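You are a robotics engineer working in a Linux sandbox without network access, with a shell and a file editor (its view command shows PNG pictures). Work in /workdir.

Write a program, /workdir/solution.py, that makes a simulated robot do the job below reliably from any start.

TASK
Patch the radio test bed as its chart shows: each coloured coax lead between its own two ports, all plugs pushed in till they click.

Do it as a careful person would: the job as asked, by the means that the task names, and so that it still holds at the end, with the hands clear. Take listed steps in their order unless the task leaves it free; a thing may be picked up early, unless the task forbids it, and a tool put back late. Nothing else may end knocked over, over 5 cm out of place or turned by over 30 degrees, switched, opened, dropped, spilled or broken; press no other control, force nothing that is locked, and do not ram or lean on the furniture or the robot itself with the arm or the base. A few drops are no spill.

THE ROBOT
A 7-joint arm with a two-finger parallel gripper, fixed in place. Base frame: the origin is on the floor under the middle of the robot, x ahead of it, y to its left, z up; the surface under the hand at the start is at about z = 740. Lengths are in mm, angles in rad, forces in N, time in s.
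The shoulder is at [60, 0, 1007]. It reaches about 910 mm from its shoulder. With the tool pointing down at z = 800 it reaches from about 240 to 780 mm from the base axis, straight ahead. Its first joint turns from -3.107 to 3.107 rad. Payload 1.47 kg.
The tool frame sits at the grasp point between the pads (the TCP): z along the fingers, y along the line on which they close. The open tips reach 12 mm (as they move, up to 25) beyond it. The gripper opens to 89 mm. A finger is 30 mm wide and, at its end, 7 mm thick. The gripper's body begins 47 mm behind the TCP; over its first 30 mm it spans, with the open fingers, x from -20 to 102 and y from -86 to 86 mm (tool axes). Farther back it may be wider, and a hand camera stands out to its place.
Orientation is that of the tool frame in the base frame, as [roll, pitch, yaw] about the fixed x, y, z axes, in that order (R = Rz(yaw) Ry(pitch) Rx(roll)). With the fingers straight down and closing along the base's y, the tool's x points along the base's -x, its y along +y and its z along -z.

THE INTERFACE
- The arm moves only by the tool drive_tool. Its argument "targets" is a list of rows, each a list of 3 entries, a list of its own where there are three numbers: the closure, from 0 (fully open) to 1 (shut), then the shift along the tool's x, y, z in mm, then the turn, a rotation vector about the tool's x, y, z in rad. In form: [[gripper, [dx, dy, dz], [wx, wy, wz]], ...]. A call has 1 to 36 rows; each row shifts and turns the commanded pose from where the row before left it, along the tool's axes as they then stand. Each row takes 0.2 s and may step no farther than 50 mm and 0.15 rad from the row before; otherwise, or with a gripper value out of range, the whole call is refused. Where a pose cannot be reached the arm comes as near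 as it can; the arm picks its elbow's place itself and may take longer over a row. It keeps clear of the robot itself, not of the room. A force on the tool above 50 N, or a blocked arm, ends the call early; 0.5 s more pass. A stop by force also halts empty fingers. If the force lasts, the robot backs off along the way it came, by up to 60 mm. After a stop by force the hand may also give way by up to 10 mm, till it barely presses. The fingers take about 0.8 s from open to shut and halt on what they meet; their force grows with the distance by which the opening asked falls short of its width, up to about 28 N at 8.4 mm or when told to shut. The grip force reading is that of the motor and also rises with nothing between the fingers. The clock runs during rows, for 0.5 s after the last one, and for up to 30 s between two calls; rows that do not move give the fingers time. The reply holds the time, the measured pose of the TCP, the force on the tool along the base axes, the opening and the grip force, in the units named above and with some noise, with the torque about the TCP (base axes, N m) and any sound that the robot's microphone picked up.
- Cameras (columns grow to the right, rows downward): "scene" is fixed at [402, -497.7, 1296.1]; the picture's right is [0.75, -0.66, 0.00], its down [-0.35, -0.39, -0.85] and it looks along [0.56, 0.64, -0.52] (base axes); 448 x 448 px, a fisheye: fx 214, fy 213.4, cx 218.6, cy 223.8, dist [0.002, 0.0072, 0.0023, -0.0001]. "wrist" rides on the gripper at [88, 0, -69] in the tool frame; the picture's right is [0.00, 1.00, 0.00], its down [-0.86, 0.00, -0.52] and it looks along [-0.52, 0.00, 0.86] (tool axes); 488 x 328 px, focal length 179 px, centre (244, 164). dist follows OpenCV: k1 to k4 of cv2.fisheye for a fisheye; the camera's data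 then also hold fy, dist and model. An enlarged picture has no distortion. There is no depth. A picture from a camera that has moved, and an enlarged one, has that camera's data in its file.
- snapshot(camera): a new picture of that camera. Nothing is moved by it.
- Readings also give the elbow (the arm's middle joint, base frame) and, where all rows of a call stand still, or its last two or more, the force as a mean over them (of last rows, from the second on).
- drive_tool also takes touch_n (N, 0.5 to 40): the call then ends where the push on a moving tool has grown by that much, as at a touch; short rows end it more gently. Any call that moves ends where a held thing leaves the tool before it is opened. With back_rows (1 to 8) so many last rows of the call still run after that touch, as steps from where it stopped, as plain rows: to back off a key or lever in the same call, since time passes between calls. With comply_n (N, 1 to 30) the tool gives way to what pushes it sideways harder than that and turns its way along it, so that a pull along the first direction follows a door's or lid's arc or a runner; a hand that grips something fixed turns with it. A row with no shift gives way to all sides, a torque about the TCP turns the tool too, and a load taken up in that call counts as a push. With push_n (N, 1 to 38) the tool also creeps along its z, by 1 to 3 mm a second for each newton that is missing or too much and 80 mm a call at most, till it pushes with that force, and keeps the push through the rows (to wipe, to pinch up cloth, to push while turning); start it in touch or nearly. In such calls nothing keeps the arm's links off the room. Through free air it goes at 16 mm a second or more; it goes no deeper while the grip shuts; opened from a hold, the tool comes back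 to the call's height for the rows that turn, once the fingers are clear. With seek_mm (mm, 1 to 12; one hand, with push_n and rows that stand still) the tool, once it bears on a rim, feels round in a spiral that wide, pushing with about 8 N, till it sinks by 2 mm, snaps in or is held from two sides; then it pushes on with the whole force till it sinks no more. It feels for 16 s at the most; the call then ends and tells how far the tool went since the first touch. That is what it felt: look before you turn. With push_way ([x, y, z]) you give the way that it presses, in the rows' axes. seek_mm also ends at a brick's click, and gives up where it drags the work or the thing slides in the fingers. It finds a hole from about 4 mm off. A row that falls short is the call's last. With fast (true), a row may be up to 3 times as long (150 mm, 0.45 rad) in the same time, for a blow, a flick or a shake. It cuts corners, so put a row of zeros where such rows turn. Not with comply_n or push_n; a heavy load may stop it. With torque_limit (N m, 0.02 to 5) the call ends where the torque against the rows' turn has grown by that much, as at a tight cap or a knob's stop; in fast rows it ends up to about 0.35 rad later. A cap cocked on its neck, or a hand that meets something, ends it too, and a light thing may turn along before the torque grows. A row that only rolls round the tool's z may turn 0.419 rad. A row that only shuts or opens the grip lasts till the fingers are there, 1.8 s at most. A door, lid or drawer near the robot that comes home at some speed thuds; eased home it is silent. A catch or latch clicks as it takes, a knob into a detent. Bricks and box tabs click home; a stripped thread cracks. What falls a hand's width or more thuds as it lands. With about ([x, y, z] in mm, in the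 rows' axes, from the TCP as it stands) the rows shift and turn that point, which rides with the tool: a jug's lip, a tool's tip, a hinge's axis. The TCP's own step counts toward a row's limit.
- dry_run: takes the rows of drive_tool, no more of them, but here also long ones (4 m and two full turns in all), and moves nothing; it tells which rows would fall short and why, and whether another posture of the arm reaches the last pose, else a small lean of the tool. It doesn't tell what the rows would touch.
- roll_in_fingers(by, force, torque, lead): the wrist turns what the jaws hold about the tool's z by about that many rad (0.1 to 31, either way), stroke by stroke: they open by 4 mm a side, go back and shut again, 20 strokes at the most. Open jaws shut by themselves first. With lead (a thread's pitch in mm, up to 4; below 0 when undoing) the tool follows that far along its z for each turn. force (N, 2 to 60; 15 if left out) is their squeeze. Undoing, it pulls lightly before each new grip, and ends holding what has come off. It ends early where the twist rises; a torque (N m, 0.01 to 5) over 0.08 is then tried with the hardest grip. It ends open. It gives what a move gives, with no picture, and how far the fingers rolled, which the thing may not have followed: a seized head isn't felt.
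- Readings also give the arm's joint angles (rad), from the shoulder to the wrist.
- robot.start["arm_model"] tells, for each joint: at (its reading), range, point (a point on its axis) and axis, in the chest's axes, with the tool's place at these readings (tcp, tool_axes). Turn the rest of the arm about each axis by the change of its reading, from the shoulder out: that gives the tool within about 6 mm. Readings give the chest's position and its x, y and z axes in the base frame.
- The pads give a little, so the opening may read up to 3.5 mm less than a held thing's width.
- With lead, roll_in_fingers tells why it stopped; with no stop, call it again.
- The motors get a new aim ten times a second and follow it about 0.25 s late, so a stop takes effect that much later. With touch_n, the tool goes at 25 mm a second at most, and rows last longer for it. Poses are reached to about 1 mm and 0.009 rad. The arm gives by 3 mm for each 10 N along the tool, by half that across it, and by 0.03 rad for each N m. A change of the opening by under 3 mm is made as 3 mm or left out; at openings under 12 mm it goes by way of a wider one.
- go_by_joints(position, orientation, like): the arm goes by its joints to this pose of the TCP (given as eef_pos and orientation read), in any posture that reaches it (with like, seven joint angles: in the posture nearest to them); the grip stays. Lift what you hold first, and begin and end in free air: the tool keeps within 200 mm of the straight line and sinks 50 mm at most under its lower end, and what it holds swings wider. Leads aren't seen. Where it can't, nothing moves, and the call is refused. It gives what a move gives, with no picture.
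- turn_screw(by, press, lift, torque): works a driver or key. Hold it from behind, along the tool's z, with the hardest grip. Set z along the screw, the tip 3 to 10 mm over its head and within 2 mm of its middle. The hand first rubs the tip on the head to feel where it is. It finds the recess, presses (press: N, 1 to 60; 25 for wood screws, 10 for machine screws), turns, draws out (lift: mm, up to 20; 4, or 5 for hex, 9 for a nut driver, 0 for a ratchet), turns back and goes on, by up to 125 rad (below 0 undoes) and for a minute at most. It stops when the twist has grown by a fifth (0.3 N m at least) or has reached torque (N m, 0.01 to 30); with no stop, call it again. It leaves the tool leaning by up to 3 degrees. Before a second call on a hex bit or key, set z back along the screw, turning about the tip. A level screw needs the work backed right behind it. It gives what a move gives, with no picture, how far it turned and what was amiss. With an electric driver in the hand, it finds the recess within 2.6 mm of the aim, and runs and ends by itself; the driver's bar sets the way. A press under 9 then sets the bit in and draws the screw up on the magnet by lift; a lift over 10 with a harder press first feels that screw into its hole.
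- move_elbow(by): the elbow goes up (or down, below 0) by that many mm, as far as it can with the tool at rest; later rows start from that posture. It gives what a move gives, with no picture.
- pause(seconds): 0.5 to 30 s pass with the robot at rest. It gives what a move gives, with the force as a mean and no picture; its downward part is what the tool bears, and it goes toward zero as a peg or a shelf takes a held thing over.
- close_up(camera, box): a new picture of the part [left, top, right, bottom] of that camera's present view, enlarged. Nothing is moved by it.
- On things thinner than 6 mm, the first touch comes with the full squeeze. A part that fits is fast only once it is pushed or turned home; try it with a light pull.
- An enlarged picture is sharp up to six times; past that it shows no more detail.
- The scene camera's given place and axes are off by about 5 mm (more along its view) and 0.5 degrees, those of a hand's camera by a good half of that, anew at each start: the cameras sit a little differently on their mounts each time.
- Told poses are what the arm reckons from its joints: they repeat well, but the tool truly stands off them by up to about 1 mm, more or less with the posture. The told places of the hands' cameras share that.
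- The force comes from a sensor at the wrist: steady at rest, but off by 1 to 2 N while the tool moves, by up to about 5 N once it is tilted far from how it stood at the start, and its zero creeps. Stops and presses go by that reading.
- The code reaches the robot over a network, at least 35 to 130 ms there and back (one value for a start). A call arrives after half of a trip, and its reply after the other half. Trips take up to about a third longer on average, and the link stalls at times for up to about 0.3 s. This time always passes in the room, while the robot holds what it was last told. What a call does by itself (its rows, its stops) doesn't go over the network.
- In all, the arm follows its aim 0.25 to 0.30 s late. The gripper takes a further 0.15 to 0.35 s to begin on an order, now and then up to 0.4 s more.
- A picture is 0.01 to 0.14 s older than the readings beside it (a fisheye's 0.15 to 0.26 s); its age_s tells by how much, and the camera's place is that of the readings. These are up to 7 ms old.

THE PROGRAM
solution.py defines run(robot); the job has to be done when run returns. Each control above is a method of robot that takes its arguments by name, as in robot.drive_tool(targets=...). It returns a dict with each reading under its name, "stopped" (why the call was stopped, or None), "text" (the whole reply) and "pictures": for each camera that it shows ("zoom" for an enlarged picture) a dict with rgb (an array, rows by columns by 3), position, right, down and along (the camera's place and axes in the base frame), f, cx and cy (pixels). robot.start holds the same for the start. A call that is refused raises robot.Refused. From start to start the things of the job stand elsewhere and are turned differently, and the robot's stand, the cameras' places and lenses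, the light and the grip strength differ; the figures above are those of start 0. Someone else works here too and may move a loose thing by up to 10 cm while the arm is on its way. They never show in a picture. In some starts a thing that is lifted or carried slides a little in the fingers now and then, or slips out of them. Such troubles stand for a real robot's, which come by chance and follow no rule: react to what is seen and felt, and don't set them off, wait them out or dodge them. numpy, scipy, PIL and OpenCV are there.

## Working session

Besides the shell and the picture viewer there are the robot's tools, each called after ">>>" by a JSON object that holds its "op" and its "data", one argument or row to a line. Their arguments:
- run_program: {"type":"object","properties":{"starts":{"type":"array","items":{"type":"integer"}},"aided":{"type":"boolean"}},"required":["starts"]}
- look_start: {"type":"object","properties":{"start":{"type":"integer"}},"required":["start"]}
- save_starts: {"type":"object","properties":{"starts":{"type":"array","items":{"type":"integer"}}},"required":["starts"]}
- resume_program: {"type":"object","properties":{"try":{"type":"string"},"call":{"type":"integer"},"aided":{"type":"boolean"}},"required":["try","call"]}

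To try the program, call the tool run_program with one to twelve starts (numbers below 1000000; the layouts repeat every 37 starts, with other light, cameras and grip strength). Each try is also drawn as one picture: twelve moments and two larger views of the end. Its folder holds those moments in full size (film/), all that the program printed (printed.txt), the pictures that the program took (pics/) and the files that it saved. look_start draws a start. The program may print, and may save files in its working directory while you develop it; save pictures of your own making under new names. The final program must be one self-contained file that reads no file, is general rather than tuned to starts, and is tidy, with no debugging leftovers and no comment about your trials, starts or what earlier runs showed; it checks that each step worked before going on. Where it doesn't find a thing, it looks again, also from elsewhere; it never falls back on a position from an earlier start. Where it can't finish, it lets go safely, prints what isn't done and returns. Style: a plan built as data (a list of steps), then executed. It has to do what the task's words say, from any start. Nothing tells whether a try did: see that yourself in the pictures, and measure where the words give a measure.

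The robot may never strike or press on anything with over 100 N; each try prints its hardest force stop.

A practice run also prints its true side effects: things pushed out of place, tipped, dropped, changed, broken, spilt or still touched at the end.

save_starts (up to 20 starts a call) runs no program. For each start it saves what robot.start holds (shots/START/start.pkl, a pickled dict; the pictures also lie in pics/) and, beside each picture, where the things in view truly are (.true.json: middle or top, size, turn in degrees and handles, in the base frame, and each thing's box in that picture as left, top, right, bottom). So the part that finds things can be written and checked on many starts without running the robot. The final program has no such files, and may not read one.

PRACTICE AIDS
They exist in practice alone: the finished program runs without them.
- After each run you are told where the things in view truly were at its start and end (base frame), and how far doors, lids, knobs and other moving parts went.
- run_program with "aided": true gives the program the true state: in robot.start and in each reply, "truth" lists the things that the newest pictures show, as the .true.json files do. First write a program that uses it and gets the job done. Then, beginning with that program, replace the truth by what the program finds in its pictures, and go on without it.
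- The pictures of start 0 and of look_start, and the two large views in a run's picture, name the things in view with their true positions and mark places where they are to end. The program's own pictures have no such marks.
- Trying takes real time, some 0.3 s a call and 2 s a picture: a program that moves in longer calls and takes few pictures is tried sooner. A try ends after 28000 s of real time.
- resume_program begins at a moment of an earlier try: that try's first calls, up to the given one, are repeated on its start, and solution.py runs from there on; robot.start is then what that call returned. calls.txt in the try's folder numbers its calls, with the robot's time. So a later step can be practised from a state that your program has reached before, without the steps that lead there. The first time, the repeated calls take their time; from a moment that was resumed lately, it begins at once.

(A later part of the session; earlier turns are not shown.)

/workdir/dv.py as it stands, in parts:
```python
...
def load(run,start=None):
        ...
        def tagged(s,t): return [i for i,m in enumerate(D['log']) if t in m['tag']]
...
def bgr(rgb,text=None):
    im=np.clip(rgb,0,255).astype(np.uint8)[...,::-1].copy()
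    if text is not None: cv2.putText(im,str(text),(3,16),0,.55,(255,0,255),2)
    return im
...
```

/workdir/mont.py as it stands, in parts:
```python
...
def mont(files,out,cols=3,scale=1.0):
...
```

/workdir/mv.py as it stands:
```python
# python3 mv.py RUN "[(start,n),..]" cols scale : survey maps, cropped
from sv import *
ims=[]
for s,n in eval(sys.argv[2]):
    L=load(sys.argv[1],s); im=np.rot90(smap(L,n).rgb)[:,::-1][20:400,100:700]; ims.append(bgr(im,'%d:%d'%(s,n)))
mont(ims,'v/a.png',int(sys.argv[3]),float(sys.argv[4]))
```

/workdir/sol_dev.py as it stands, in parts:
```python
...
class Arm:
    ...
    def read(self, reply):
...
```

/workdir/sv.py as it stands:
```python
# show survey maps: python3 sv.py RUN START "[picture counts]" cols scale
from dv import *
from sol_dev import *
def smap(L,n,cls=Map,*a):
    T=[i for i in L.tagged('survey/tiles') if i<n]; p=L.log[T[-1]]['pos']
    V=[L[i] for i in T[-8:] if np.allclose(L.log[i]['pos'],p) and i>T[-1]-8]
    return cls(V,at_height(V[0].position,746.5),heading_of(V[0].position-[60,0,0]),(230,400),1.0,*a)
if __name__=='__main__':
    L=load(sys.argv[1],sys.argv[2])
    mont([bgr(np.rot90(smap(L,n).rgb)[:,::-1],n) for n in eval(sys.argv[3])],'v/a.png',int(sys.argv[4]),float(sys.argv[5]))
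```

>>> {"op": "run_program", "data": {
  "starts": [1,3,7,9,12,16,17,20,22]
}}

```text
start 1: the program ran to its end; ended at 1125 s after 757 calls; force stops 0; side effects: none; picture: runs/024_start1/film.png
truly, at the start (base frame, mm): red coax lead middle [225.0, 544.0, 743.0]; red coax plug middle [152.0, 705.0, 746.0], turned -4.0 degrees; red coax plug middle [387.0, 470.0, 746.0], turned -86.0 degrees; yellow coax lead middle [176.0, 409.0, 743.0]; yellow coax plug middle [89.0, 556.0, 746.0], turned 1.0 degrees; yellow coax plug middle [345.0, 345.0, 746.0], turned -80.0 degrees; blue coax lead middle [148.0, 515.0, 743.0]; blue coax plug middle [88.0, 683.0, 746.0], turned -9.0 degrees; blue coax plug middle [300.0, 428.0, 746.0], turned -91.0 degrees; green coax lead middle [671.0, 203.0, 743.0]; green coax plug middle [543.0, 326.0, 746.0], turned 18.0 degrees; green coax plug middle [848.0, 195.0, 746.0], turned -64.0 degrees; orange coax lead middle [452.0, 139.0, 743.0]; orange coax plug middle [384.0, 303.0, 746.0], turned -7.0 degrees; orange coax plug middle [610.0, 59.0, 746.0], turned -88.0 degrees; purple coax lead middle [361.0, 182.0, 744.0]
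truly, at the end (base frame, mm): red coax lead middle [266.0, 539.0, 758.0]; red coax plug middle [235.0, 686.0, 779.0], turned -26.0 degrees; red coax plug middle [408.0, 526.0, 778.0], turned -49.0 degrees; yellow coax lead middle [253.0, 548.0, 762.0]; yellow coax plug middle [275.0, 666.0, 780.0], turned -28.0 degrees; yellow coax plug middle [380.0, 561.0, 780.0], turned -49.0 degrees; blue coax lead middle [315.0, 497.0, 762.0]; blue coax plug middle [315.0, 645.0, 780.0], turned -27.0 degrees; blue coax plug middle [437.0, 492.0, 780.0], turned -49.0 degrees; green coax lead middle [522.0, 289.0, 764.0]; green coax plug middle [486.0, 433.0, 779.0], turned -46.0 degrees; green coax plug middle [670.0, 254.0, 780.0], turned -47.0 degrees; orange coax lead middle [553.0, 257.0, 771.0]; orange coax plug middle [515.0, 400.0, 780.0], turned -48.0 degrees; orange coax plug middle [703.0, 222.0, 780.0], turned -46.0 degrees; purple coax lead middle [520.0, 256.0, 760.0]
All leads are plugged in as the chart shows.

start 3: the program ran to its end; ended at 797 s after 561 calls; force stops 0; side effects: none; picture: runs/024_start3/film.png
truly, at the start (base frame, mm): red coax lead middle [251.0, 538.0, 743.0]; red coax plug middle [167.0, 694.0, 746.0], turned 0.0 degrees; red coax plug middle [417.0, 475.0, 746.0], turned -82.0 degrees; yellow coax lead middle [239.0, 389.0, 743.0]; yellow coax plug middle [122.0, 522.0, 746.0], turned 13.0 degrees; yellow coax plug middle [415.0, 366.0, 746.0], turned -69.0 degrees; blue coax lead middle [184.0, 467.0, 743.0]; blue coax plug middle [116.0, 633.0, 746.0], turned -7.0 degrees; blue coax plug middle [340.0, 388.0, 746.0], turned -89.0 degrees; green coax lead middle [526.0, 239.0, 745.0]; green coax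 plug middle [471.0, 405.0, 746.0], turned -11.0 degrees; green coax plug middle [680.0, 154.0, 746.0], turned -92.0 degrees; orange coax lead middle [453.0, 116.0, 743.0]; orange coax plug middle [396.0, 284.0, 746.0], turned -9.0 degrees; orange coax plug middle [607.0, 27.0, 746.0], turned -91.0 degrees; purple coax lead middle [593.0, 159.0, 743.0]
truly, at the end (base frame, mm): red coax lead middle [287.0, 517.0, 762.0]; red coax plug middle [241.0, 653.0, 780.0], turned -44.0 degrees; red coax plug middle [442.0, 499.0, 779.0], turned -48.0 degrees; yellow coax lead middle [275.0, 503.0, 761.0]; yellow coax plug middle [272.0, 620.0, 780.0], turned -46.0 degrees; yellow coax plug middle [410.0, 529.0, 778.0], turned -46.0 degrees; blue coax lead middle [330.0, 458.0, 759.0]; blue coax plug middle [303.0, 588.0, 779.0], turned -46.0 degrees; blue coax plug middle [473.0, 466.0, 779.0], turned -46.0 degrees; green coax lead middle [554.0, 262.0, 765.0]; green coax plug middle [526.0, 411.0, 780.0], turned -43.0 degrees; green coax plug middle [702.0, 221.0, 780.0], turned -54.0 degrees; orange coax lead middle [583.0, 229.0, 770.0]; orange coax plug middle [557.0, 379.0, 780.0], turned -45.0 degrees; orange coax plug middle [730.0, 185.0, 780.0], turned -53.0 degrees; purple coax lead middle [556.0, 237.0, 760.0]
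Not done: the yellow plug into IN 1.

start 7: the program ran to its end; ended at 971 s after 669 calls; force stops 0; side effects: none; picture: runs/024_start7/film.png
truly, at the start (base frame, mm): red coax lead middle [155.0, 473.0, 743.0]; red coax plug middle [81.0, 634.0, 746.0], turned -4.0 degrees; red coax plug middle [316.0, 400.0, 746.0], turned -86.0 degrees; yellow coax lead middle [109.0, 339.0, 743.0]; yellow coax plug middle [4.0, 482.0, 746.0], turned 8.0 degrees; yellow coax plug middle [282.0, 300.0, 746.0], turned -74.0 degrees; blue coax lead middle [81.0, 437.0, 743.0]; blue coax plug middle [11.0, 599.0, 746.0], turned -5.0 degrees; blue coax plug middle [241.0, 360.0, 746.0], turned -87.0 degrees; green coax lead middle [473.0, 155.0, 743.0]; green coax plug middle [400.0, 316.0, 746.0], turned -4.0 degrees; green coax plug middle [634.0, 81.0, 746.0], turned -86.0 degrees; orange coax lead middle [394.0, 82.0, 743.0]; orange coax plug middle [326.0, 245.0, 746.0], turned -6.0 degrees; orange coax plug middle [554.0, 4.0, 746.0], turned -88.0 degrees; purple coax lead middle [438.0, 119.0, 743.0]
truly, at the end (base frame, mm): red coax lead middle [180.0, 484.0, 763.0]; red coax plug middle [149.0, 627.0, 779.0], turned -45.0 degrees; red coax plug middle [330.0, 452.0, 779.0], turned -52.0 degrees; yellow coax lead middle [170.0, 474.0, 763.0]; yellow coax plug middle [180.0, 596.0, 780.0], turned -47.0 degrees; yellow coax plug middle [302.0, 486.0, 780.0], turned -50.0 degrees; blue coax lead middle [218.0, 428.0, 761.0]; blue coax plug middle [210.0, 562.0, 780.0], turned -47.0 degrees; blue coax plug middle [359.0, 417.0, 779.0], turned -50.0 degrees; green coax lead middle [443.0, 217.0, 763.0]; green coax plug middle [408.0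, 358.0, 779.0], turned -48.0 degrees; green coax plug middle [594.0, 184.0, 780.0], turned -49.0 degrees; orange coax lead middle [471.0, 183.0, 769.0]; orange coax plug middle [436.0, 324.0, 778.0], turned -50.0 degrees; orange coax plug middle [623.0, 150.0, 780.0], turned -49.0 degrees; purple coax lead middle [442.0, 184.0, 760.0]
All leads are plugged in as the chart shows.

start 9: the program ran to its end; ended at 975 s after 682 calls; force stops 0; side effects: none; picture: runs/024_start9/film.png
truly, at the start (base frame, mm): red coax lead middle [262.0, 357.0, 743.0]; red coax plug middle [164.0, 504.0, 746.0], turned 5.0 degrees; red coax plug middle [433.0, 310.0, 746.0], turned -77.0 degrees; yellow coax lead middle [183.0, 432.0, 747.0]; yellow coax plug middle [68.0, 563.0, 746.0], turned 13.0 degrees; yellow coax plug middle [361.0, 407.0, 746.0], turned -69.0 degrees; blue coax lead middle [204.0, 328.0, 743.0]; blue coax plug middle [108.0, 477.0, 746.0], turned 4.0 degrees; blue coax plug middle [374.0, 279.0, 746.0], turned -78.0 degrees; green coax lead middle [565.0, 81.0, 743.0]; green coax plug middle [498.0, 245.0, 746.0], turned -6.0 degrees; orange coax lead middle [411.0, 12.0, 743.0]; orange coax plug middle [349.0, 178.0, 746.0], turned -8.0 degrees; orange coax plug middle [566.0, -73.0, 746.0], turned -90.0 degrees; purple coax lead middle [494.0, 34.0, 743.0]; purple coax plug middle [423.0, 196.0, 746.0], turned -5.0 degrees
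truly, at the end (base frame, mm): red coax lead middle [272.0, 406.0, 763.0]; red coax plug middle [235.0, 548.0, 779.0], turned -29.0 degrees; red coax plug middle [420.0, 403.0, 779.0], turned -48.0 degrees; yellow coax lead middle [278.0, 402.0, 762.0]; yellow coax plug middle [273.0, 526.0, 780.0], turned -32.0 degrees; yellow coax plug middle [390.0, 434.0, 780.0], turned -43.0 degrees; blue coax lead middle [322.0, 364.0, 765.0]; blue coax plug middle [313.0, 504.0, 780.0], turned -30.0 degrees; blue coax plug middle [453.0, 371.0, 780.0], turned -45.0 degrees; green coax lead middle [513.0, 168.0, 753.0]; green coax plug middle [503.0, 314.0, 770.0], turned -45.0 degrees; green coax plug middle [653.0, 131.0, 779.0], turned -55.0 degrees; orange coax lead middle [542.0, 136.0, 768.0]; orange coax plug middle [538.0, 286.0, 780.0], turned -45.0 degrees; orange coax plug middle [680.0, 95.0, 780.0], turned -55.0 degrees; purple coax lead middle [520.0, 148.0, 761.0]
Not done: the green plug into OUT 1.

start 12: the program ran to its end; ended at 1113 s after 810 calls; force stops 0; side effects: none; picture: runs/024_start12/film.png
truly, at the start (base frame, mm): red coax lead middle [211.0, 469.0, 745.0]; red coax plug middle [375.0, 388.0, 746.0], turned -92.0 degrees; blue coax lead middle [166.0, 500.0, 743.0]; blue coax plug middle [344.0, 472.0, 746.0], turned -75.0 degrees; green coax lead middle [610.0, 163.0, 743.0]; green coax plug middle [495.0, 298.0, 746.0], turned 12.0 degrees; green coax plug middle [785.0, 137.0, 746.0], turned -70.0 degrees; orange coax lead middle [408.0, 116.0, 743.0]; orange coax plug middle [349.0, 283.0, 746.0], turned -9.0 degrees; orange coax plug middle [563.0, 29.0, 746.0], turned -91.0 degrees; purple coax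 lead middle [473.0, 155.0, 743.0]; purple coax plug middle [400.0, 316.0, 746.0], turned -4.0 degrees; purple coax plug middle [634.0, 81.0, 746.0], turned -86.0 degrees; receiver middle [696.0, 281.0, 774.0], turned -48.0 degrees; channel emulator middle [499.0, 489.0, 774.0], turned -48.0 degrees
truly, at the end (base frame, mm): red coax lead middle [232.0, 508.0, 756.0]; red coax plug middle [215.0, 658.0, 779.0], turned -33.0 degrees; red coax plug middle [369.0, 483.0, 776.0], turned -48.0 degrees; yellow coax lead middle [229.0, 505.0, 761.0]; yellow coax plug middle [253.0, 634.0, 780.0], turned -33.0 degrees; yellow coax plug middle [342.0, 519.0, 780.0], turned -47.0 degrees; blue coax lead middle [279.0, 465.0, 761.0]; blue coax plug middle [291.0, 610.0, 779.0], turned -33.0 degrees; blue coax plug middle [401.0, 451.0, 779.0], turned -48.0 degrees; green coax lead middle [478.0, 251.0, 762.0]; green coax plug middle [453.0, 395.0, 779.0], turned -45.0 degrees; green coax plug middle [624.0, 217.0, 779.0], turned -50.0 degrees; orange coax lead middle [507.0, 217.0, 770.0]; orange coax plug middle [482.0, 363.0, 780.0], turned -47.0 degrees; orange coax plug middle [654.0, 183.0, 780.0], turned -49.0 degrees; purple coax lead middle [477.0, 222.0, 761.0]
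Not done: the red plug into IN 2.

start 16: the program ran to its end; ended at 943 s after 654 calls; force stops 0; side effects: none; picture: runs/024_start16/film.png
truly, at the start (base frame, mm): red coax lead middle [193.0, 449.0, 743.0]; red coax plug middle [337.0, 348.0, 746.0], turned -97.0 degrees; yellow coax lead middle [58.0, 398.0, 743.0]; blue coax lead middle [132.0, 506.0, 744.0]; blue coax plug middle [289.0, 434.0, 746.0], turned -82.0 degrees; green coax lead middle [586.0, 139.0, 743.0]; green coax plug middle [477.0, 278.0, 746.0], turned 9.0 degrees; green coax plug middle [760.0, 105.0, 746.0], turned -72.0 degrees; orange coax lead middle [333.0, 98.0, 743.0]; orange coax plug middle [284.0, 268.0, 746.0], turned -12.0 degrees; orange coax plug middle [482.0, 2.0, 746.0], turned -94.0 degrees; purple coax lead middle [430.0, 94.0, 743.0]; purple coax plug middle [352.0, 253.0, 746.0], turned -2.0 degrees; purple coax plug middle [593.0, 25.0, 746.0], turned -84.0 degrees; channel emulator middle [475.0, 460.0, 774.0], turned -49.0 degrees; receiver middle [693.0, 253.0, 774.0], turned -51.0 degrees
truly, at the end (base frame, mm): red coax lead middle [203.0, 493.0, 763.0]; red coax plug middle [172.0, 644.0, 779.0], turned -37.0 degrees; red coax plug middle [348.0, 459.0, 779.0], turned -50.0 degrees; yellow coax lead middle [195.0, 486.0, 763.0]; yellow coax plug middle [209.0, 618.0, 780.0], turned -38.0 degrees; yellow coax plug middle [318.0, 492.0, 780.0], turned -48.0 degrees; blue coax lead middle [246.0, 444.0, 760.0]; blue coax plug middle [244.0, 590.0, 779.0], turned -38.0 degrees; blue coax plug middle [378.0, 425.0, 779.0], turned -49.0 degrees; green coax lead middle [464.0, 226.0, 763.0]; green coax plug middle [428.0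, 368.0, 779.0], turned -46.0 degrees; green coax plug middle [617.0, 193.0, 779.0], turned -53.0 degrees; orange coax lead middle [493.0, 193.0, 770.0]; orange coax plug middle [458.0, 335.0, 780.0], turned -48.0 degrees; orange coax plug middle [646.0, 158.0, 780.0], turned -52.0 degrees; purple coax lead middle [467.0, 195.0, 760.0]
All leads are plugged in as the chart shows.

start 17: the program ran to its end; ended at 1031 s after 736 calls; force stops 0; side effects: none; picture: runs/024_start17/film.png
truly, at the start (base frame, mm): red coax lead middle [283.0, 499.0, 743.0]; red coax plug middle [219.0, 665.0, 746.0], turned -7.0 degrees; red coax plug middle [440.0, 417.0, 746.0], turned -89.0 degrees; yellow coax lead middle [189.0, 359.0, 743.0]; yellow coax plug middle [109.0, 518.0, 746.0], turned -2.0 degrees; yellow coax plug middle [353.0, 293.0, 746.0], turned -84.0 degrees; blue coax lead middle [246.0, 421.0, 743.0]; blue coax plug middle [169.0, 581.0, 746.0], turned -3.0 degrees; blue coax plug middle [409.0, 351.0, 746.0], turned -85.0 degrees; green coax lead middle [550.0, 179.0, 743.0]; green coax plug middle [481.0, 345.0, 746.0], turned -8.0 degrees; orange coax lead middle [495.0, 61.0, 743.0]; orange coax plug middle [416.0, 220.0, 746.0], turned -2.0 degrees; orange coax plug middle [660.0, -6.0, 746.0], turned -84.0 degrees; purple coax lead middle [592.0, 91.0, 743.0]; purple coax plug middle [493.0, 239.0, 746.0], turned 5.0 degrees
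truly, at the end (base frame, mm): red coax lead middle [339.0, 474.0, 760.0]; red coax plug middle [312.0, 633.0, 780.0], turned -28.0 degrees; red coax plug middle [472.0, 438.0, 779.0], turned -43.0 degrees; yellow coax lead middle [330.0, 468.0, 761.0]; yellow coax plug middle [351.0, 611.0, 780.0], turned -29.0 degrees; yellow coax plug middle [439.0, 468.0, 780.0], turned -41.0 degrees; blue coax lead middle [387.0, 434.0, 764.0]; blue coax plug middle [391.0, 590.0, 780.0], turned -29.0 degrees; blue coax plug middle [507.0, 409.0, 780.0], turned -41.0 degrees; green coax lead middle [608.0, 213.0, 759.0]; green coax plug middle [563.0, 358.0, 779.0], turned -39.0 degrees; green coax plug middle [758.0, 188.0, 779.0], turned -58.0 degrees; orange coax lead middle [630.0, 184.0, 768.0]; orange coax plug middle [598.0, 329.0, 780.0], turned -40.0 degrees; orange coax plug middle [783.0, 151.0, 780.0], turned -58.0 degrees; purple coax lead middle [611.0, 193.0, 761.0]
All leads are plugged in as the chart shows.

start 20: the program ran to its end; ended at 928 s after 659 calls; force stops 0; side effects: none; picture: runs/024_start20/film.png
truly, at the start (base frame, mm): red coax lead middle [294.0, 295.0, 744.0]; red coax plug middle [299.0, 471.0, 746.0], turned -27.0 degrees; red coax plug middle [415.0, 181.0, 746.0], turned -96.0 degrees; yellow coax lead middle [240.0, 308.0, 745.0]; yellow coax plug middle [155.0, 463.0, 746.0], turned 1.0 degrees; yellow coax plug middle [407.0, 251.0, 746.0], turned -81.0 degrees; blue coax lead middle [284.0, 374.0, 743.0]; blue coax plug middle [214.0, 535.0, 746.0], turned -4.0 degrees; blue coax plug middle [445.0, 304.0, 746.0], turned -86.0 degrees; green coax lead middle [694.0, 99.0, 743.0]; green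 coax plug middle [621.0, 260.0, 746.0], turned -4.0 degrees; orange coax lead middle [550.0, 48.0, 743.0]; orange coax plug middle [493.0, 216.0, 746.0], turned -10.0 degrees; purple coax lead middle [614.0, 84.0, 743.0]; purple coax plug middle [541.0, 245.0, 746.0], turned -4.0 degrees
truly, at the end (base frame, mm): red coax lead middle [360.0, 431.0, 761.0]; red coax plug middle [314.0, 576.0, 774.0], turned -34.0 degrees; red coax plug middle [511.0, 409.0, 780.0], turned -45.0 degrees; yellow coax lead middle [352.0, 425.0, 757.0]; yellow coax plug middle [350.0, 553.0, 779.0], turned -40.0 degrees; yellow coax plug middle [479.0, 440.0, 779.0], turned -43.0 degrees; blue coax lead middle [404.0, 384.0, 766.0]; blue coax plug middle [386.0, 525.0, 780.0], turned -40.0 degrees; blue coax plug middle [544.0, 378.0, 780.0], turned -44.0 degrees; green coax lead middle [654.0, 186.0, 767.0]; green coax plug middle [599.0, 326.0, 780.0], turned -42.0 degrees; green coax plug middle [804.0, 162.0, 780.0], turned -38.0 degrees; orange coax lead middle [689.0, 156.0, 773.0]; orange coax plug middle [632.0, 295.0, 780.0], turned -42.0 degrees; orange coax plug middle [841.0, 135.0, 780.0], turned -36.0 degrees; purple coax lead middle [654.0, 150.0, 760.0]
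Not done: the red plug into transmitter A.

start 22: the program ran to its end; ended at 1573 s after 1184 calls; force stops 0; side effects: none; picture: runs/024_start22/film.png
truly, at the start (base frame, mm): red coax lead middle [162.0, 503.0, 743.0]; red coax plug middle [310.0, 405.0, 746.0], turned -95.0 degrees; yellow coax lead middle [129.0, 324.0, 743.0]; yellow coax plug middle [299.0, 271.0, 746.0], turned -79.0 degrees; blue coax lead middle [155.0, 403.0, 743.0]; blue coax plug middle [316.0, 329.0, 746.0], turned -86.0 degrees; green coax lead middle [457.0, 153.0, 743.0]; green coax plug middle [388.0, 316.0, 746.0], turned -5.0 degrees; green coax plug middle [616.0, 74.0, 746.0], turned -90.0 degrees; orange coax lead middle [607.0, 38.0, 744.0]; orange coax plug middle [494.0, 175.0, 747.0], turned 11.0 degrees; purple coax lead middle [438.0, 64.0, 743.0]; purple coax plug middle [365.0, 225.0, 746.0], turned -4.0 degrees; purple coax plug middle [599.0, -10.0, 746.0], turned -86.0 degrees; channel emulator middle [504.0, 429.0, 774.0], turned -53.0 degrees; receiver middle [713.0, 207.0, 774.0], turned -55.0 degrees
truly, at the end (base frame, mm): red coax lead middle [220.0, 448.0, 763.0]; red coax plug middle [180.0, 581.0, 780.0], turned -42.0 degrees; red coax plug middle [376.0, 436.0, 779.0], turned -54.0 degrees; yellow coax lead middle [215.0, 438.0, 764.0]; yellow coax plug middle [212.0, 550.0, 780.0], turned -43.0 degrees; yellow coax plug middle [350.0, 472.0, 780.0], turned -52.0 degrees; blue coax lead middle [260.0, 394.0, 759.0]; blue coax plug middle [245.0, 520.0, 779.0], turned -43.0 degrees; blue coax plug middle [404.0, 400.0, 779.0], turned -52.0 degrees; green coax lead middle [482.0, 198.0, 765.0]; green coax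 plug middle [449.0, 340.0, 780.0], turned -53.0 degrees; green coax plug middle [633.0, 152.0, 779.0], turned -57.0 degrees; orange coax lead middle [512.0, 165.0, 752.0]; orange coax plug middle [476.0, 304.0, 779.0], turned -52.0 degrees; orange coax plug middle [659.0, 116.0, 779.0], turned -57.0 degrees; purple coax lead middle [481.0, 164.0, 760.0]
All leads are plugged in as the chart shows.
```

```bash
cd /workdir && python3 - <<'E'
import re
for s in [1,3,7,9,12,16,17,20,22]:
    print('==',s); L=open(f'runs/024_start{s}/notes.txt').read().split('\n')
    cur=None; ev=[]
    for l in L:
        m=re.match(r'\[(\d+) t(\d+)\] (\w+) ?(.*)',l)
        if not m: continue
        k,r=m[3],m[4].split()
        if k=='FAULT': ev.append(f'\n  [{m[1]}] FAULT '+' '.join(r[:2]))
        elif k=='held': ev.append(f' |held {float(r[0]):.1f} {float(r[1]):.1f} q{float(r[2]):.2f}'); mx=0
        elif k=='push': mx=max(mx,float(r[1])); last=l
        elif k=='depth': ev.append(f' F{mx:.0f}'+('' if 'snap' in last else 'X')); mx=0
        elif k=='SETBACK' and 'purpose' not in l: ev.append(f' [{m[1]}]<'+m[4][-28:]+'>')
    print(''.join(ev))
E
for s in 3 9 12 20; do sed -n '/inspect/,$p' runs/024_start$s/notes.txt | grep -E "push|inspect.* [2-9]\.[0-9]*$|inspect.* 1[0-9]" | cut -c1-70 | head -12; echo; done
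```

```text
== 1

  [68] FAULT pitch -5.730 |held 0.1 -4.1 q0.97 F14
  [77] FAULT pitch 4.584 |held 0.0 7.3 q0.96 F13
  [86] FAULT pitch -10.313 |held 1.0 -3.0 q0.73 F14X F14X F21X F18X F14X F17X F16X F18X F24
  [95] FAULT pitch -8.021 |held 0.3 -6.0 q0.96
  [97] FAULT half -5.862 F0
  [104] FAULT pitch 5.730 [105]<is not where it was measured>
  [123] FAULT drop |held -2.4 -13.3 q0.75 [150]< shifted between the fingers> |held -0.1 1.2 q0.98 F15 |held 0.8 1.3 q0.95 F14
  [186] FAULT drop |held 0.1 1.3 q0.96 F10 |held 0.7 1.8 q0.98 F11 |held -0.3 2.7 q0.98 F22 |held -0.3 3.6 q0.92 F12 |held -0.3 3.7 q0.96 F13 |held 0.4 1.0 q0.97 F15
== 3

  [40] FAULT pitch -5.730 |held -1.3 -1.5 q0.78 F16X F19X F12
  [49] FAULT pitch 4.584 |held -1.9 2.8 q0.71 F18
  [58] FAULT pitch -10.313 |held -1.9 -9.3 q0.93 F13
  [67] FAULT pitch -8.021 |held -1.3 -7.1 q0.91 F14
  [76] FAULT pitch 5.730 |held -1.3 7.0 q0.97 F16
  [85] FAULT drop |held -1.1 -0.0 q0.94 F14 |held -0.7 1.6 q0.96 F11 |held 0.3 1.7 q0.98 F22
  [130] FAULT drop |held -1.3 0.3 q0.93 F14 |held -3.7 -10.2 q0.59
  [159] FAULT half -5.772 F0 |held -0.5 1.2 q0.98 F12 |held -0.4 0.9 q0.96 F16
== 7

  [41] FAULT pitch -5.730 |held -0.1 -7.1 q0.87 F14
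  [50] FAULT pitch 4.584 |held 0.6 5.7 q0.96 F16
  [59] FAULT pitch -10.313 |held 0.0 -13.6 q0.70 [61]< shifted between the fingers>
  [79] FAULT pitch -8.021 |held -1.4 -13.6 q0.70 [81]< shifted between the fingers>
  [99] FAULT pitch 5.730 |held 0.3 6.6 q0.85 F9
  [108] FAULT drop |held 1.3 1.6 q0.97 F11 |held 0.0 0.6 q0.96 F18 |held -0.5 -0.4 q0.89 F18
  [160] FAULT drop |held -2.1 -4.8 q0.89 F14 |held -0.1 -0.3 q0.93 F12 |held 0.6 -0.9 q0.91 F11 |held -1.3 -0.6 q0.89 F13 |held -0.2 -2.1 q0.85 F10 |held -0.7 1.6 q0.96
  [225] FAULT half -5.542 F0
== 9

  [40] FAULT pitch -5.730 |held -0.1 -3.1 q0.97 F15X F16X F14X F14X F15X F13X F13
  [49] FAULT pitch 4.584 |held -0.1 6.0 q0.95 F20
  [58] FAULT pitch -10.313 |held -0.5 -9.1 q0.96 F12
  [67] FAULT pitch -8.021 |held -0.2 -4.5 q0.95 F15X F14X
  [69] FAULT half -6.030 F0X
  [76] FAULT pitch 5.730 |held 0.8 8.2 q0.99 [78]< shifted between the fingers>
  [96] FAULT drop |held -0.6 1.8 q0.83 F12 |held -0.4 0.0 q0.92 F15 |held -0.3 1.3 q0.98 F13
  [141] FAULT drop |held -0.5 -2.0 q0.96 F14 |held -0.5 1.5 q0.97 F12 |held -1.3 0.7 q0.97 F18 |held -0.4 1.0 q0.98 F14 |held -1.5 1.1 q0.98 F19
== 12

  [65] FAULT pitch -5.730 |held -0.6 -3.5 q0.85 F16
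  [74] FAULT pitch 4.584 |held 0.1 7.5 q0.94 [76]< shifted between the fingers>
  [94] FAULT pitch -10.313 |held -0.4 -8.2 q0.80 F17
  [103] FAULT pitch -8.021 |held 0.5 -5.4 q0.89 F16X F15X F16X F14X F14X F14X F30X F14X F32X [105]<plug did not click into IN 2>
  [123] FAULT pitch 5.730 |held 0.1 6.5 q0.96
  [125] FAULT half -5.945 F0X
  [132] FAULT drop |held -0.4 -1.2 q0.93 F13 |held -2.1 1.4 q0.95 F13X F13 |held 0.1 1.6 q0.98 F14
  [184] FAULT drop |held -0.3 0.4 q0.97 F16 |held -0.6 -2.0 q0.96 F13 |held 0.9 0.9 q0.97 F14 |held -0.1 0.7 q0.98 F23 |held 0.3 0.2 q0.94 F17 |held 0.4 1.3 q0.95 F11
== 16

  [72] FAULT pitch -5.730 |held -0.9 -4.2 q0.96 F12
  [81] FAULT pitch 4.584 |held -0.1 5.9 q0.90 F17
  [90] FAULT pitch -10.313 |held 0.9 2.1 q0.99 F14X F14X F15X F13X F15X F14X F14
  [99] FAULT pitch -8.021 |held -1.5 -9.3 q0.96 F22
  [108] FAULT pitch 5.730 |held -0.8 4.6 q0.90 F17
  [117] FAULT drop |held -0.6 0.6 q0.96
  [137] FAULT half -5.372 F0 |held -0.1 0.1 q0.98 F14 |held 0.2 1.5 q0.97 F10
  [162] FAULT drop |held -0.3 0.6 q0.98 F13 |held -1.7 -5.5 q0.95 F20 |held -0.7 -0.5 q0.95 F12 |held -0.5 -0.3 q0.96 F17
== 17

  [40] FAULT pitch -5.730 |held -0.3 -3.2 q0.95 F11
  [49] FAULT pitch 4.584 |held -0.1 5.8 q0.97 F12
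  [58] FAULT pitch -10.313 |held -1.5 -9.1 q0.94 F17
  [67] FAULT pitch -8.021 |held -0.1 -7.8 q0.92 F12
  [76] FAULT pitch 5.730 [76]< not get to its place (None)> |held -0.1 1.4 q0.98 F12
  [103] FAULT drop |held -4.8 -22.2 q0.75 [123]< shifted between the fingers> |held 0.2 1.6 q0.94 F14 |held -0.5 1.0 q0.96 F17
  [166] FAULT drop |held -0.1 0.7 q0.94 F15 |held -0.6 0.4 q0.92 F15 |held -3.9 -1.5 q0.56 F32X F12X
  [204] FAULT half -5.726 F0X |held 0.2 1.4 q0.94 F17 |held 0.3 1.4 q0.97 F14 |held -0.6 3.9 q0.85 F16
== 20

  [47] FAULT pitch -5.730 |held -0.6 -5.1 q0.84 F14
  [63] FAULT pitch 4.584 |held 1.3 7.3 q0.98 F21
  [72] FAULT pitch -10.313 |held -0.3 -7.3 q0.71 F12X F17X F13
  [81] FAULT pitch -8.021 |held -0.2 -7.4 q0.94 F14
  [90] FAULT pitch 5.730 |held -0.4 6.5 q0.98 F13
  [99] FAULT drop |held 0.0 2.1 q0.87 F15 |held 0.4 0.3 q0.94 F10 |held 1.7 1.0 q0.95 F14
  [156] FAULT drop |held 0.1 1.8 q0.97 F15 |held -0.1 0.4 q0.94
  [207] FAULT half -5.754 F0 |held 0.1 2.9 q0.97 F13 |held 0.1 0.5 q0.95 F20
== 22

  [65] FAULT pitch -5.730 |held 0.1 -1.7 q0.90 F13X F13X F16
  [74] FAULT pitch 4.584 |held -0.1 4.3 q0.97 F13 |held 0.7 1.2 q0.95 F11
  [92] FAULT pitch -8.021 |held 0.8 -4.5 q0.96 F14X F14X F15X F13X F14X F14X
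  [94] FAULT half -5.892 F0X
  [107] FAULT pitch 5.730 |held -0.2 7.4 q0.95 F12
  [116] FAULT drop |held 0.5 2.2 q0.97 F15 |held 0.4 2.2 q0.97 F12 |held -0.1 0.8 q0.98 F13
  [161] FAULT drop |held 0.1 1.8 q0.98 F21 |held -1.5 -7.9 q0.80 F14 |held -0.5 0.5 q0.93 F13 |held -0.9 -0.2 q0.94 F23 [236]< not close on the green lead> [254]< not close on the green lead> [272]< not close on the green lead> [290]< not close on the green lead> [308]< not close on the green lead> [326]< not close on the green lead> [347]< not close on the green lead> [365]< not close on the green lead> [383]< not close on the green lead> [401]< not close on the green lead> [419]< not close on the green lead> |held 0.5 1.5 q0.97 F18
[181 t759] inspect IN 1 6.500
[181 t769] push 5.330 3.072 0.966 1.500 
[181 t770] push 6.531 7.212 -0.512 2.030 
[181 t771] push 6.955 12.878 -0.418 4.060 
[181 t772] push 7.377 16.621 -1.139 4.660 
[181 t774] push 8.012 21.199 -1.861 5.360 
[181 t775] push 8.367 24.545 -1.381 5.640 
[181 t776] push 9.074 26.895 -1.654 3.700 
[181 t777] push 10.912 28.831 -0.952 3.530 
[181 t778] push 11.053 28.944 -0.954 3.260 
[181 t780] push 11.408 30.384 -1.091 2.640 

[210 t944] inspect OUT 1 2.500
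[210 t953] push 8.891 4.971 0.268 2.340 
[210 t955] push 9.103 10.231 0.373 3.370 
[210 t956] push 9.315 14.318 0.831 3.960 
[210 t957] push 10.164 17.020 0.156 3.520 
[210 t958] push 10.447 21.171 0.210 3.820 
[210 t960] push 11.648 22.655 0.594 3.420 
[210 t961] push 13.982 21.772 -0.065 1.640 
[210 t962] push 15.891 23.695 0.065 0.830 
[210 t963] push 15.891 30.030 0.328 3.520 

[260 t1076] inspect IN 2 3.500
[260 t1085] push 8.324 6.462 -2.170 2.810 
[260 t1086] push 8.540 10.011 -2.289 3.370 
[260 t1088] push 8.897 14.704 -2.715 5.570 
[260 t1089] push 9.179 18.057 -2.660 4.210 
[260 t1090] push 9.470 21.491 -1.313 3.980 
[260 t1091] push 10.034 24.686 -1.440 4.210 
[260 t1092] push 10.599 29.055 -1.457 4.680 
[260 t1094] push 10.815 30.076 -0.935 3.840 

[227 t887] inspect transmitter A 3.500
[227 t897] push 7.651 5.232 -0.984 2.180 
[227 t898] push 7.869 10.984 -1.847 4.320 
[227 t899] push 8.635 15.308 -2.029 3.790 
[227 t900] push 8.994 19.817 -1.884 5.190 
[227 t902] push 9.493 21.853 -1.900 3.860 
[227 t903] push 11.414 22.897 -0.980 2.380 
[227 t904] push 12.648 23.804 -0.630 0.800 
[227 t905] push 14.600 24.321 -0.160 1.150 
[227 t907] push 17.130 24.304 0.827 1.040 
```

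```bash
cd /workdir && sed -n '/^\[2[12][0-9] /,/^\[29[0-9] /p' runs/024_start22/notes.txt | grep -v -E "push|emulator|receiver \[" | cut -c1-190 | tail -32; grep -n -A6 "^\[43[0-9]" runs/024_start22/notes.txt | grep -v push | cut -c1-200 | head -20; python3 - <<'E'
from sv import *
L=load(24,22); T=[i for i in L.tagged('close_look') if i>215]
mont([bgr(L[i].rgb,i) for i in T[:3]+T[-3:]],'v/b.png',3,0.8)
E
python3 mv.py 24 "[(22,235),(22,253),(22,418),(22,436)]" 2 1.0
```

```text
[217 t908] inspect transmitter B 0.000
[217 t908] inspect transmitter C -1.500
[218 t910] lettering 0.996 [-0.4, 0.5]
[219 t911] inspect IN 1 -0.500
[219 t911] inspect IN 2 -2.000
[219 t911] inspect IN 3 -2.000
[220 t913] lettering 0.995 [0.0, -0.1]
[221 t915] inspect OUT 1 None
[221 t915] inspect OUT 2 -1.000
[221 t915] inspect OUT 3 -1.000
[222 t917] lettering 0.994 [-0.5, -0.1]
[223 t918] inspect receiver A -2.000
[223 t918] inspect receiver B -2.000
[223 t918] inspect receiver C -1.000
[229 t922] covers {'green': {'purple'}}
[229 t922] order ['green']
[236 t927] OUT 1 green [452.24, 329.91, 746.8] 1.132 [] 0 hard
[236 t927] draw 11 13.652 183.000 [455.03, 161.64, 746.8] [550.41, 27.0, 746.8] [495.29, 201.5, 746.8] Grip(tilt=0.0, back=0.0, lift=0.6, pitch=0.0)
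[236 t942] touch 3.900 [0.73, -1.08, 3.3]
[236 t945] pinched 0.000 4.100
[236 t945] SETBACK the fingers did not close on the green lead
[254 t980] OUT 1 green [452.99, 329.6, 746.8] 1.156 [] 0 hard
[254 t980] draw 11 14.854 183.000 [454.29, 160.6, 746.8] [552.24, 27.82, 746.8] [496.11, 202.0, 746.8] Grip(tilt=0.0, back=0.0, lift=0.6, pitch=0.0)
[254 t992] touch 3.800 [0.54, -1.41, 3.2]
[254 t995] pinched 0.000 4.200
[254 t995] SETBACK the fingers did not close on the green lead
[272 t1028] OUT 1 green [453.2, 329.58, 746.8] 1.160 [] 0 hard
[272 t1028] draw 11 14.833 183.000 [454.39, 160.65, 746.8] [552.98, 28.34, 746.8] [496.65, 202.46, 746.8] Grip(tilt=0.0, back=0.0, lift=0.6, pitch=0.0)
[272 t1042] touch 3.800 [0.85, 0.27, 3.2]
[272 t1045] pinched 0.000 4.000
[272 t1045] SETBACK the fingers did not close on the green lead
[290 t1077] OUT 1 green [452.44, 329.41, 746.8] 1.150 [] 0 hard
364:[437 t1477] OUT 1 green [447.22, 325.56, 746.8] 1.170 [] 0 hard
365:[437 t1477] draw 24 11.533 48.000 [429.88, 279.88, 746.8] [416.74, 231.64, 746.8] [410.65, 279.2, 746.8] Grip(tilt=0.3, back=0.0, lift=0.6, pitch=0.0)
366:[437 t1487] touch 0.084 [0.31, 0.23, -0.52]
367:[437 t1490] pinched 3.500 0.300
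368-[444 t1517] OUT 1 green [420.31, 288.14, 746.8] 1.336 [Grip(tilt=0.0, back=0.0, lift=1.5, pitch=0.0)] 8 
369-[444 t1526] touch 0.000 [0.58, -0.0, -1.5]
370-[444 t1529] pinched 12.800 1.300
371-[444 t1533] lifted [0.1, -0.7, 0.1]
372-[444 t1536] carried [0.2, -0.9, 0.11] 13.100
373-[445 t1536] lettering 0.990 [0.5, -0.1]
```

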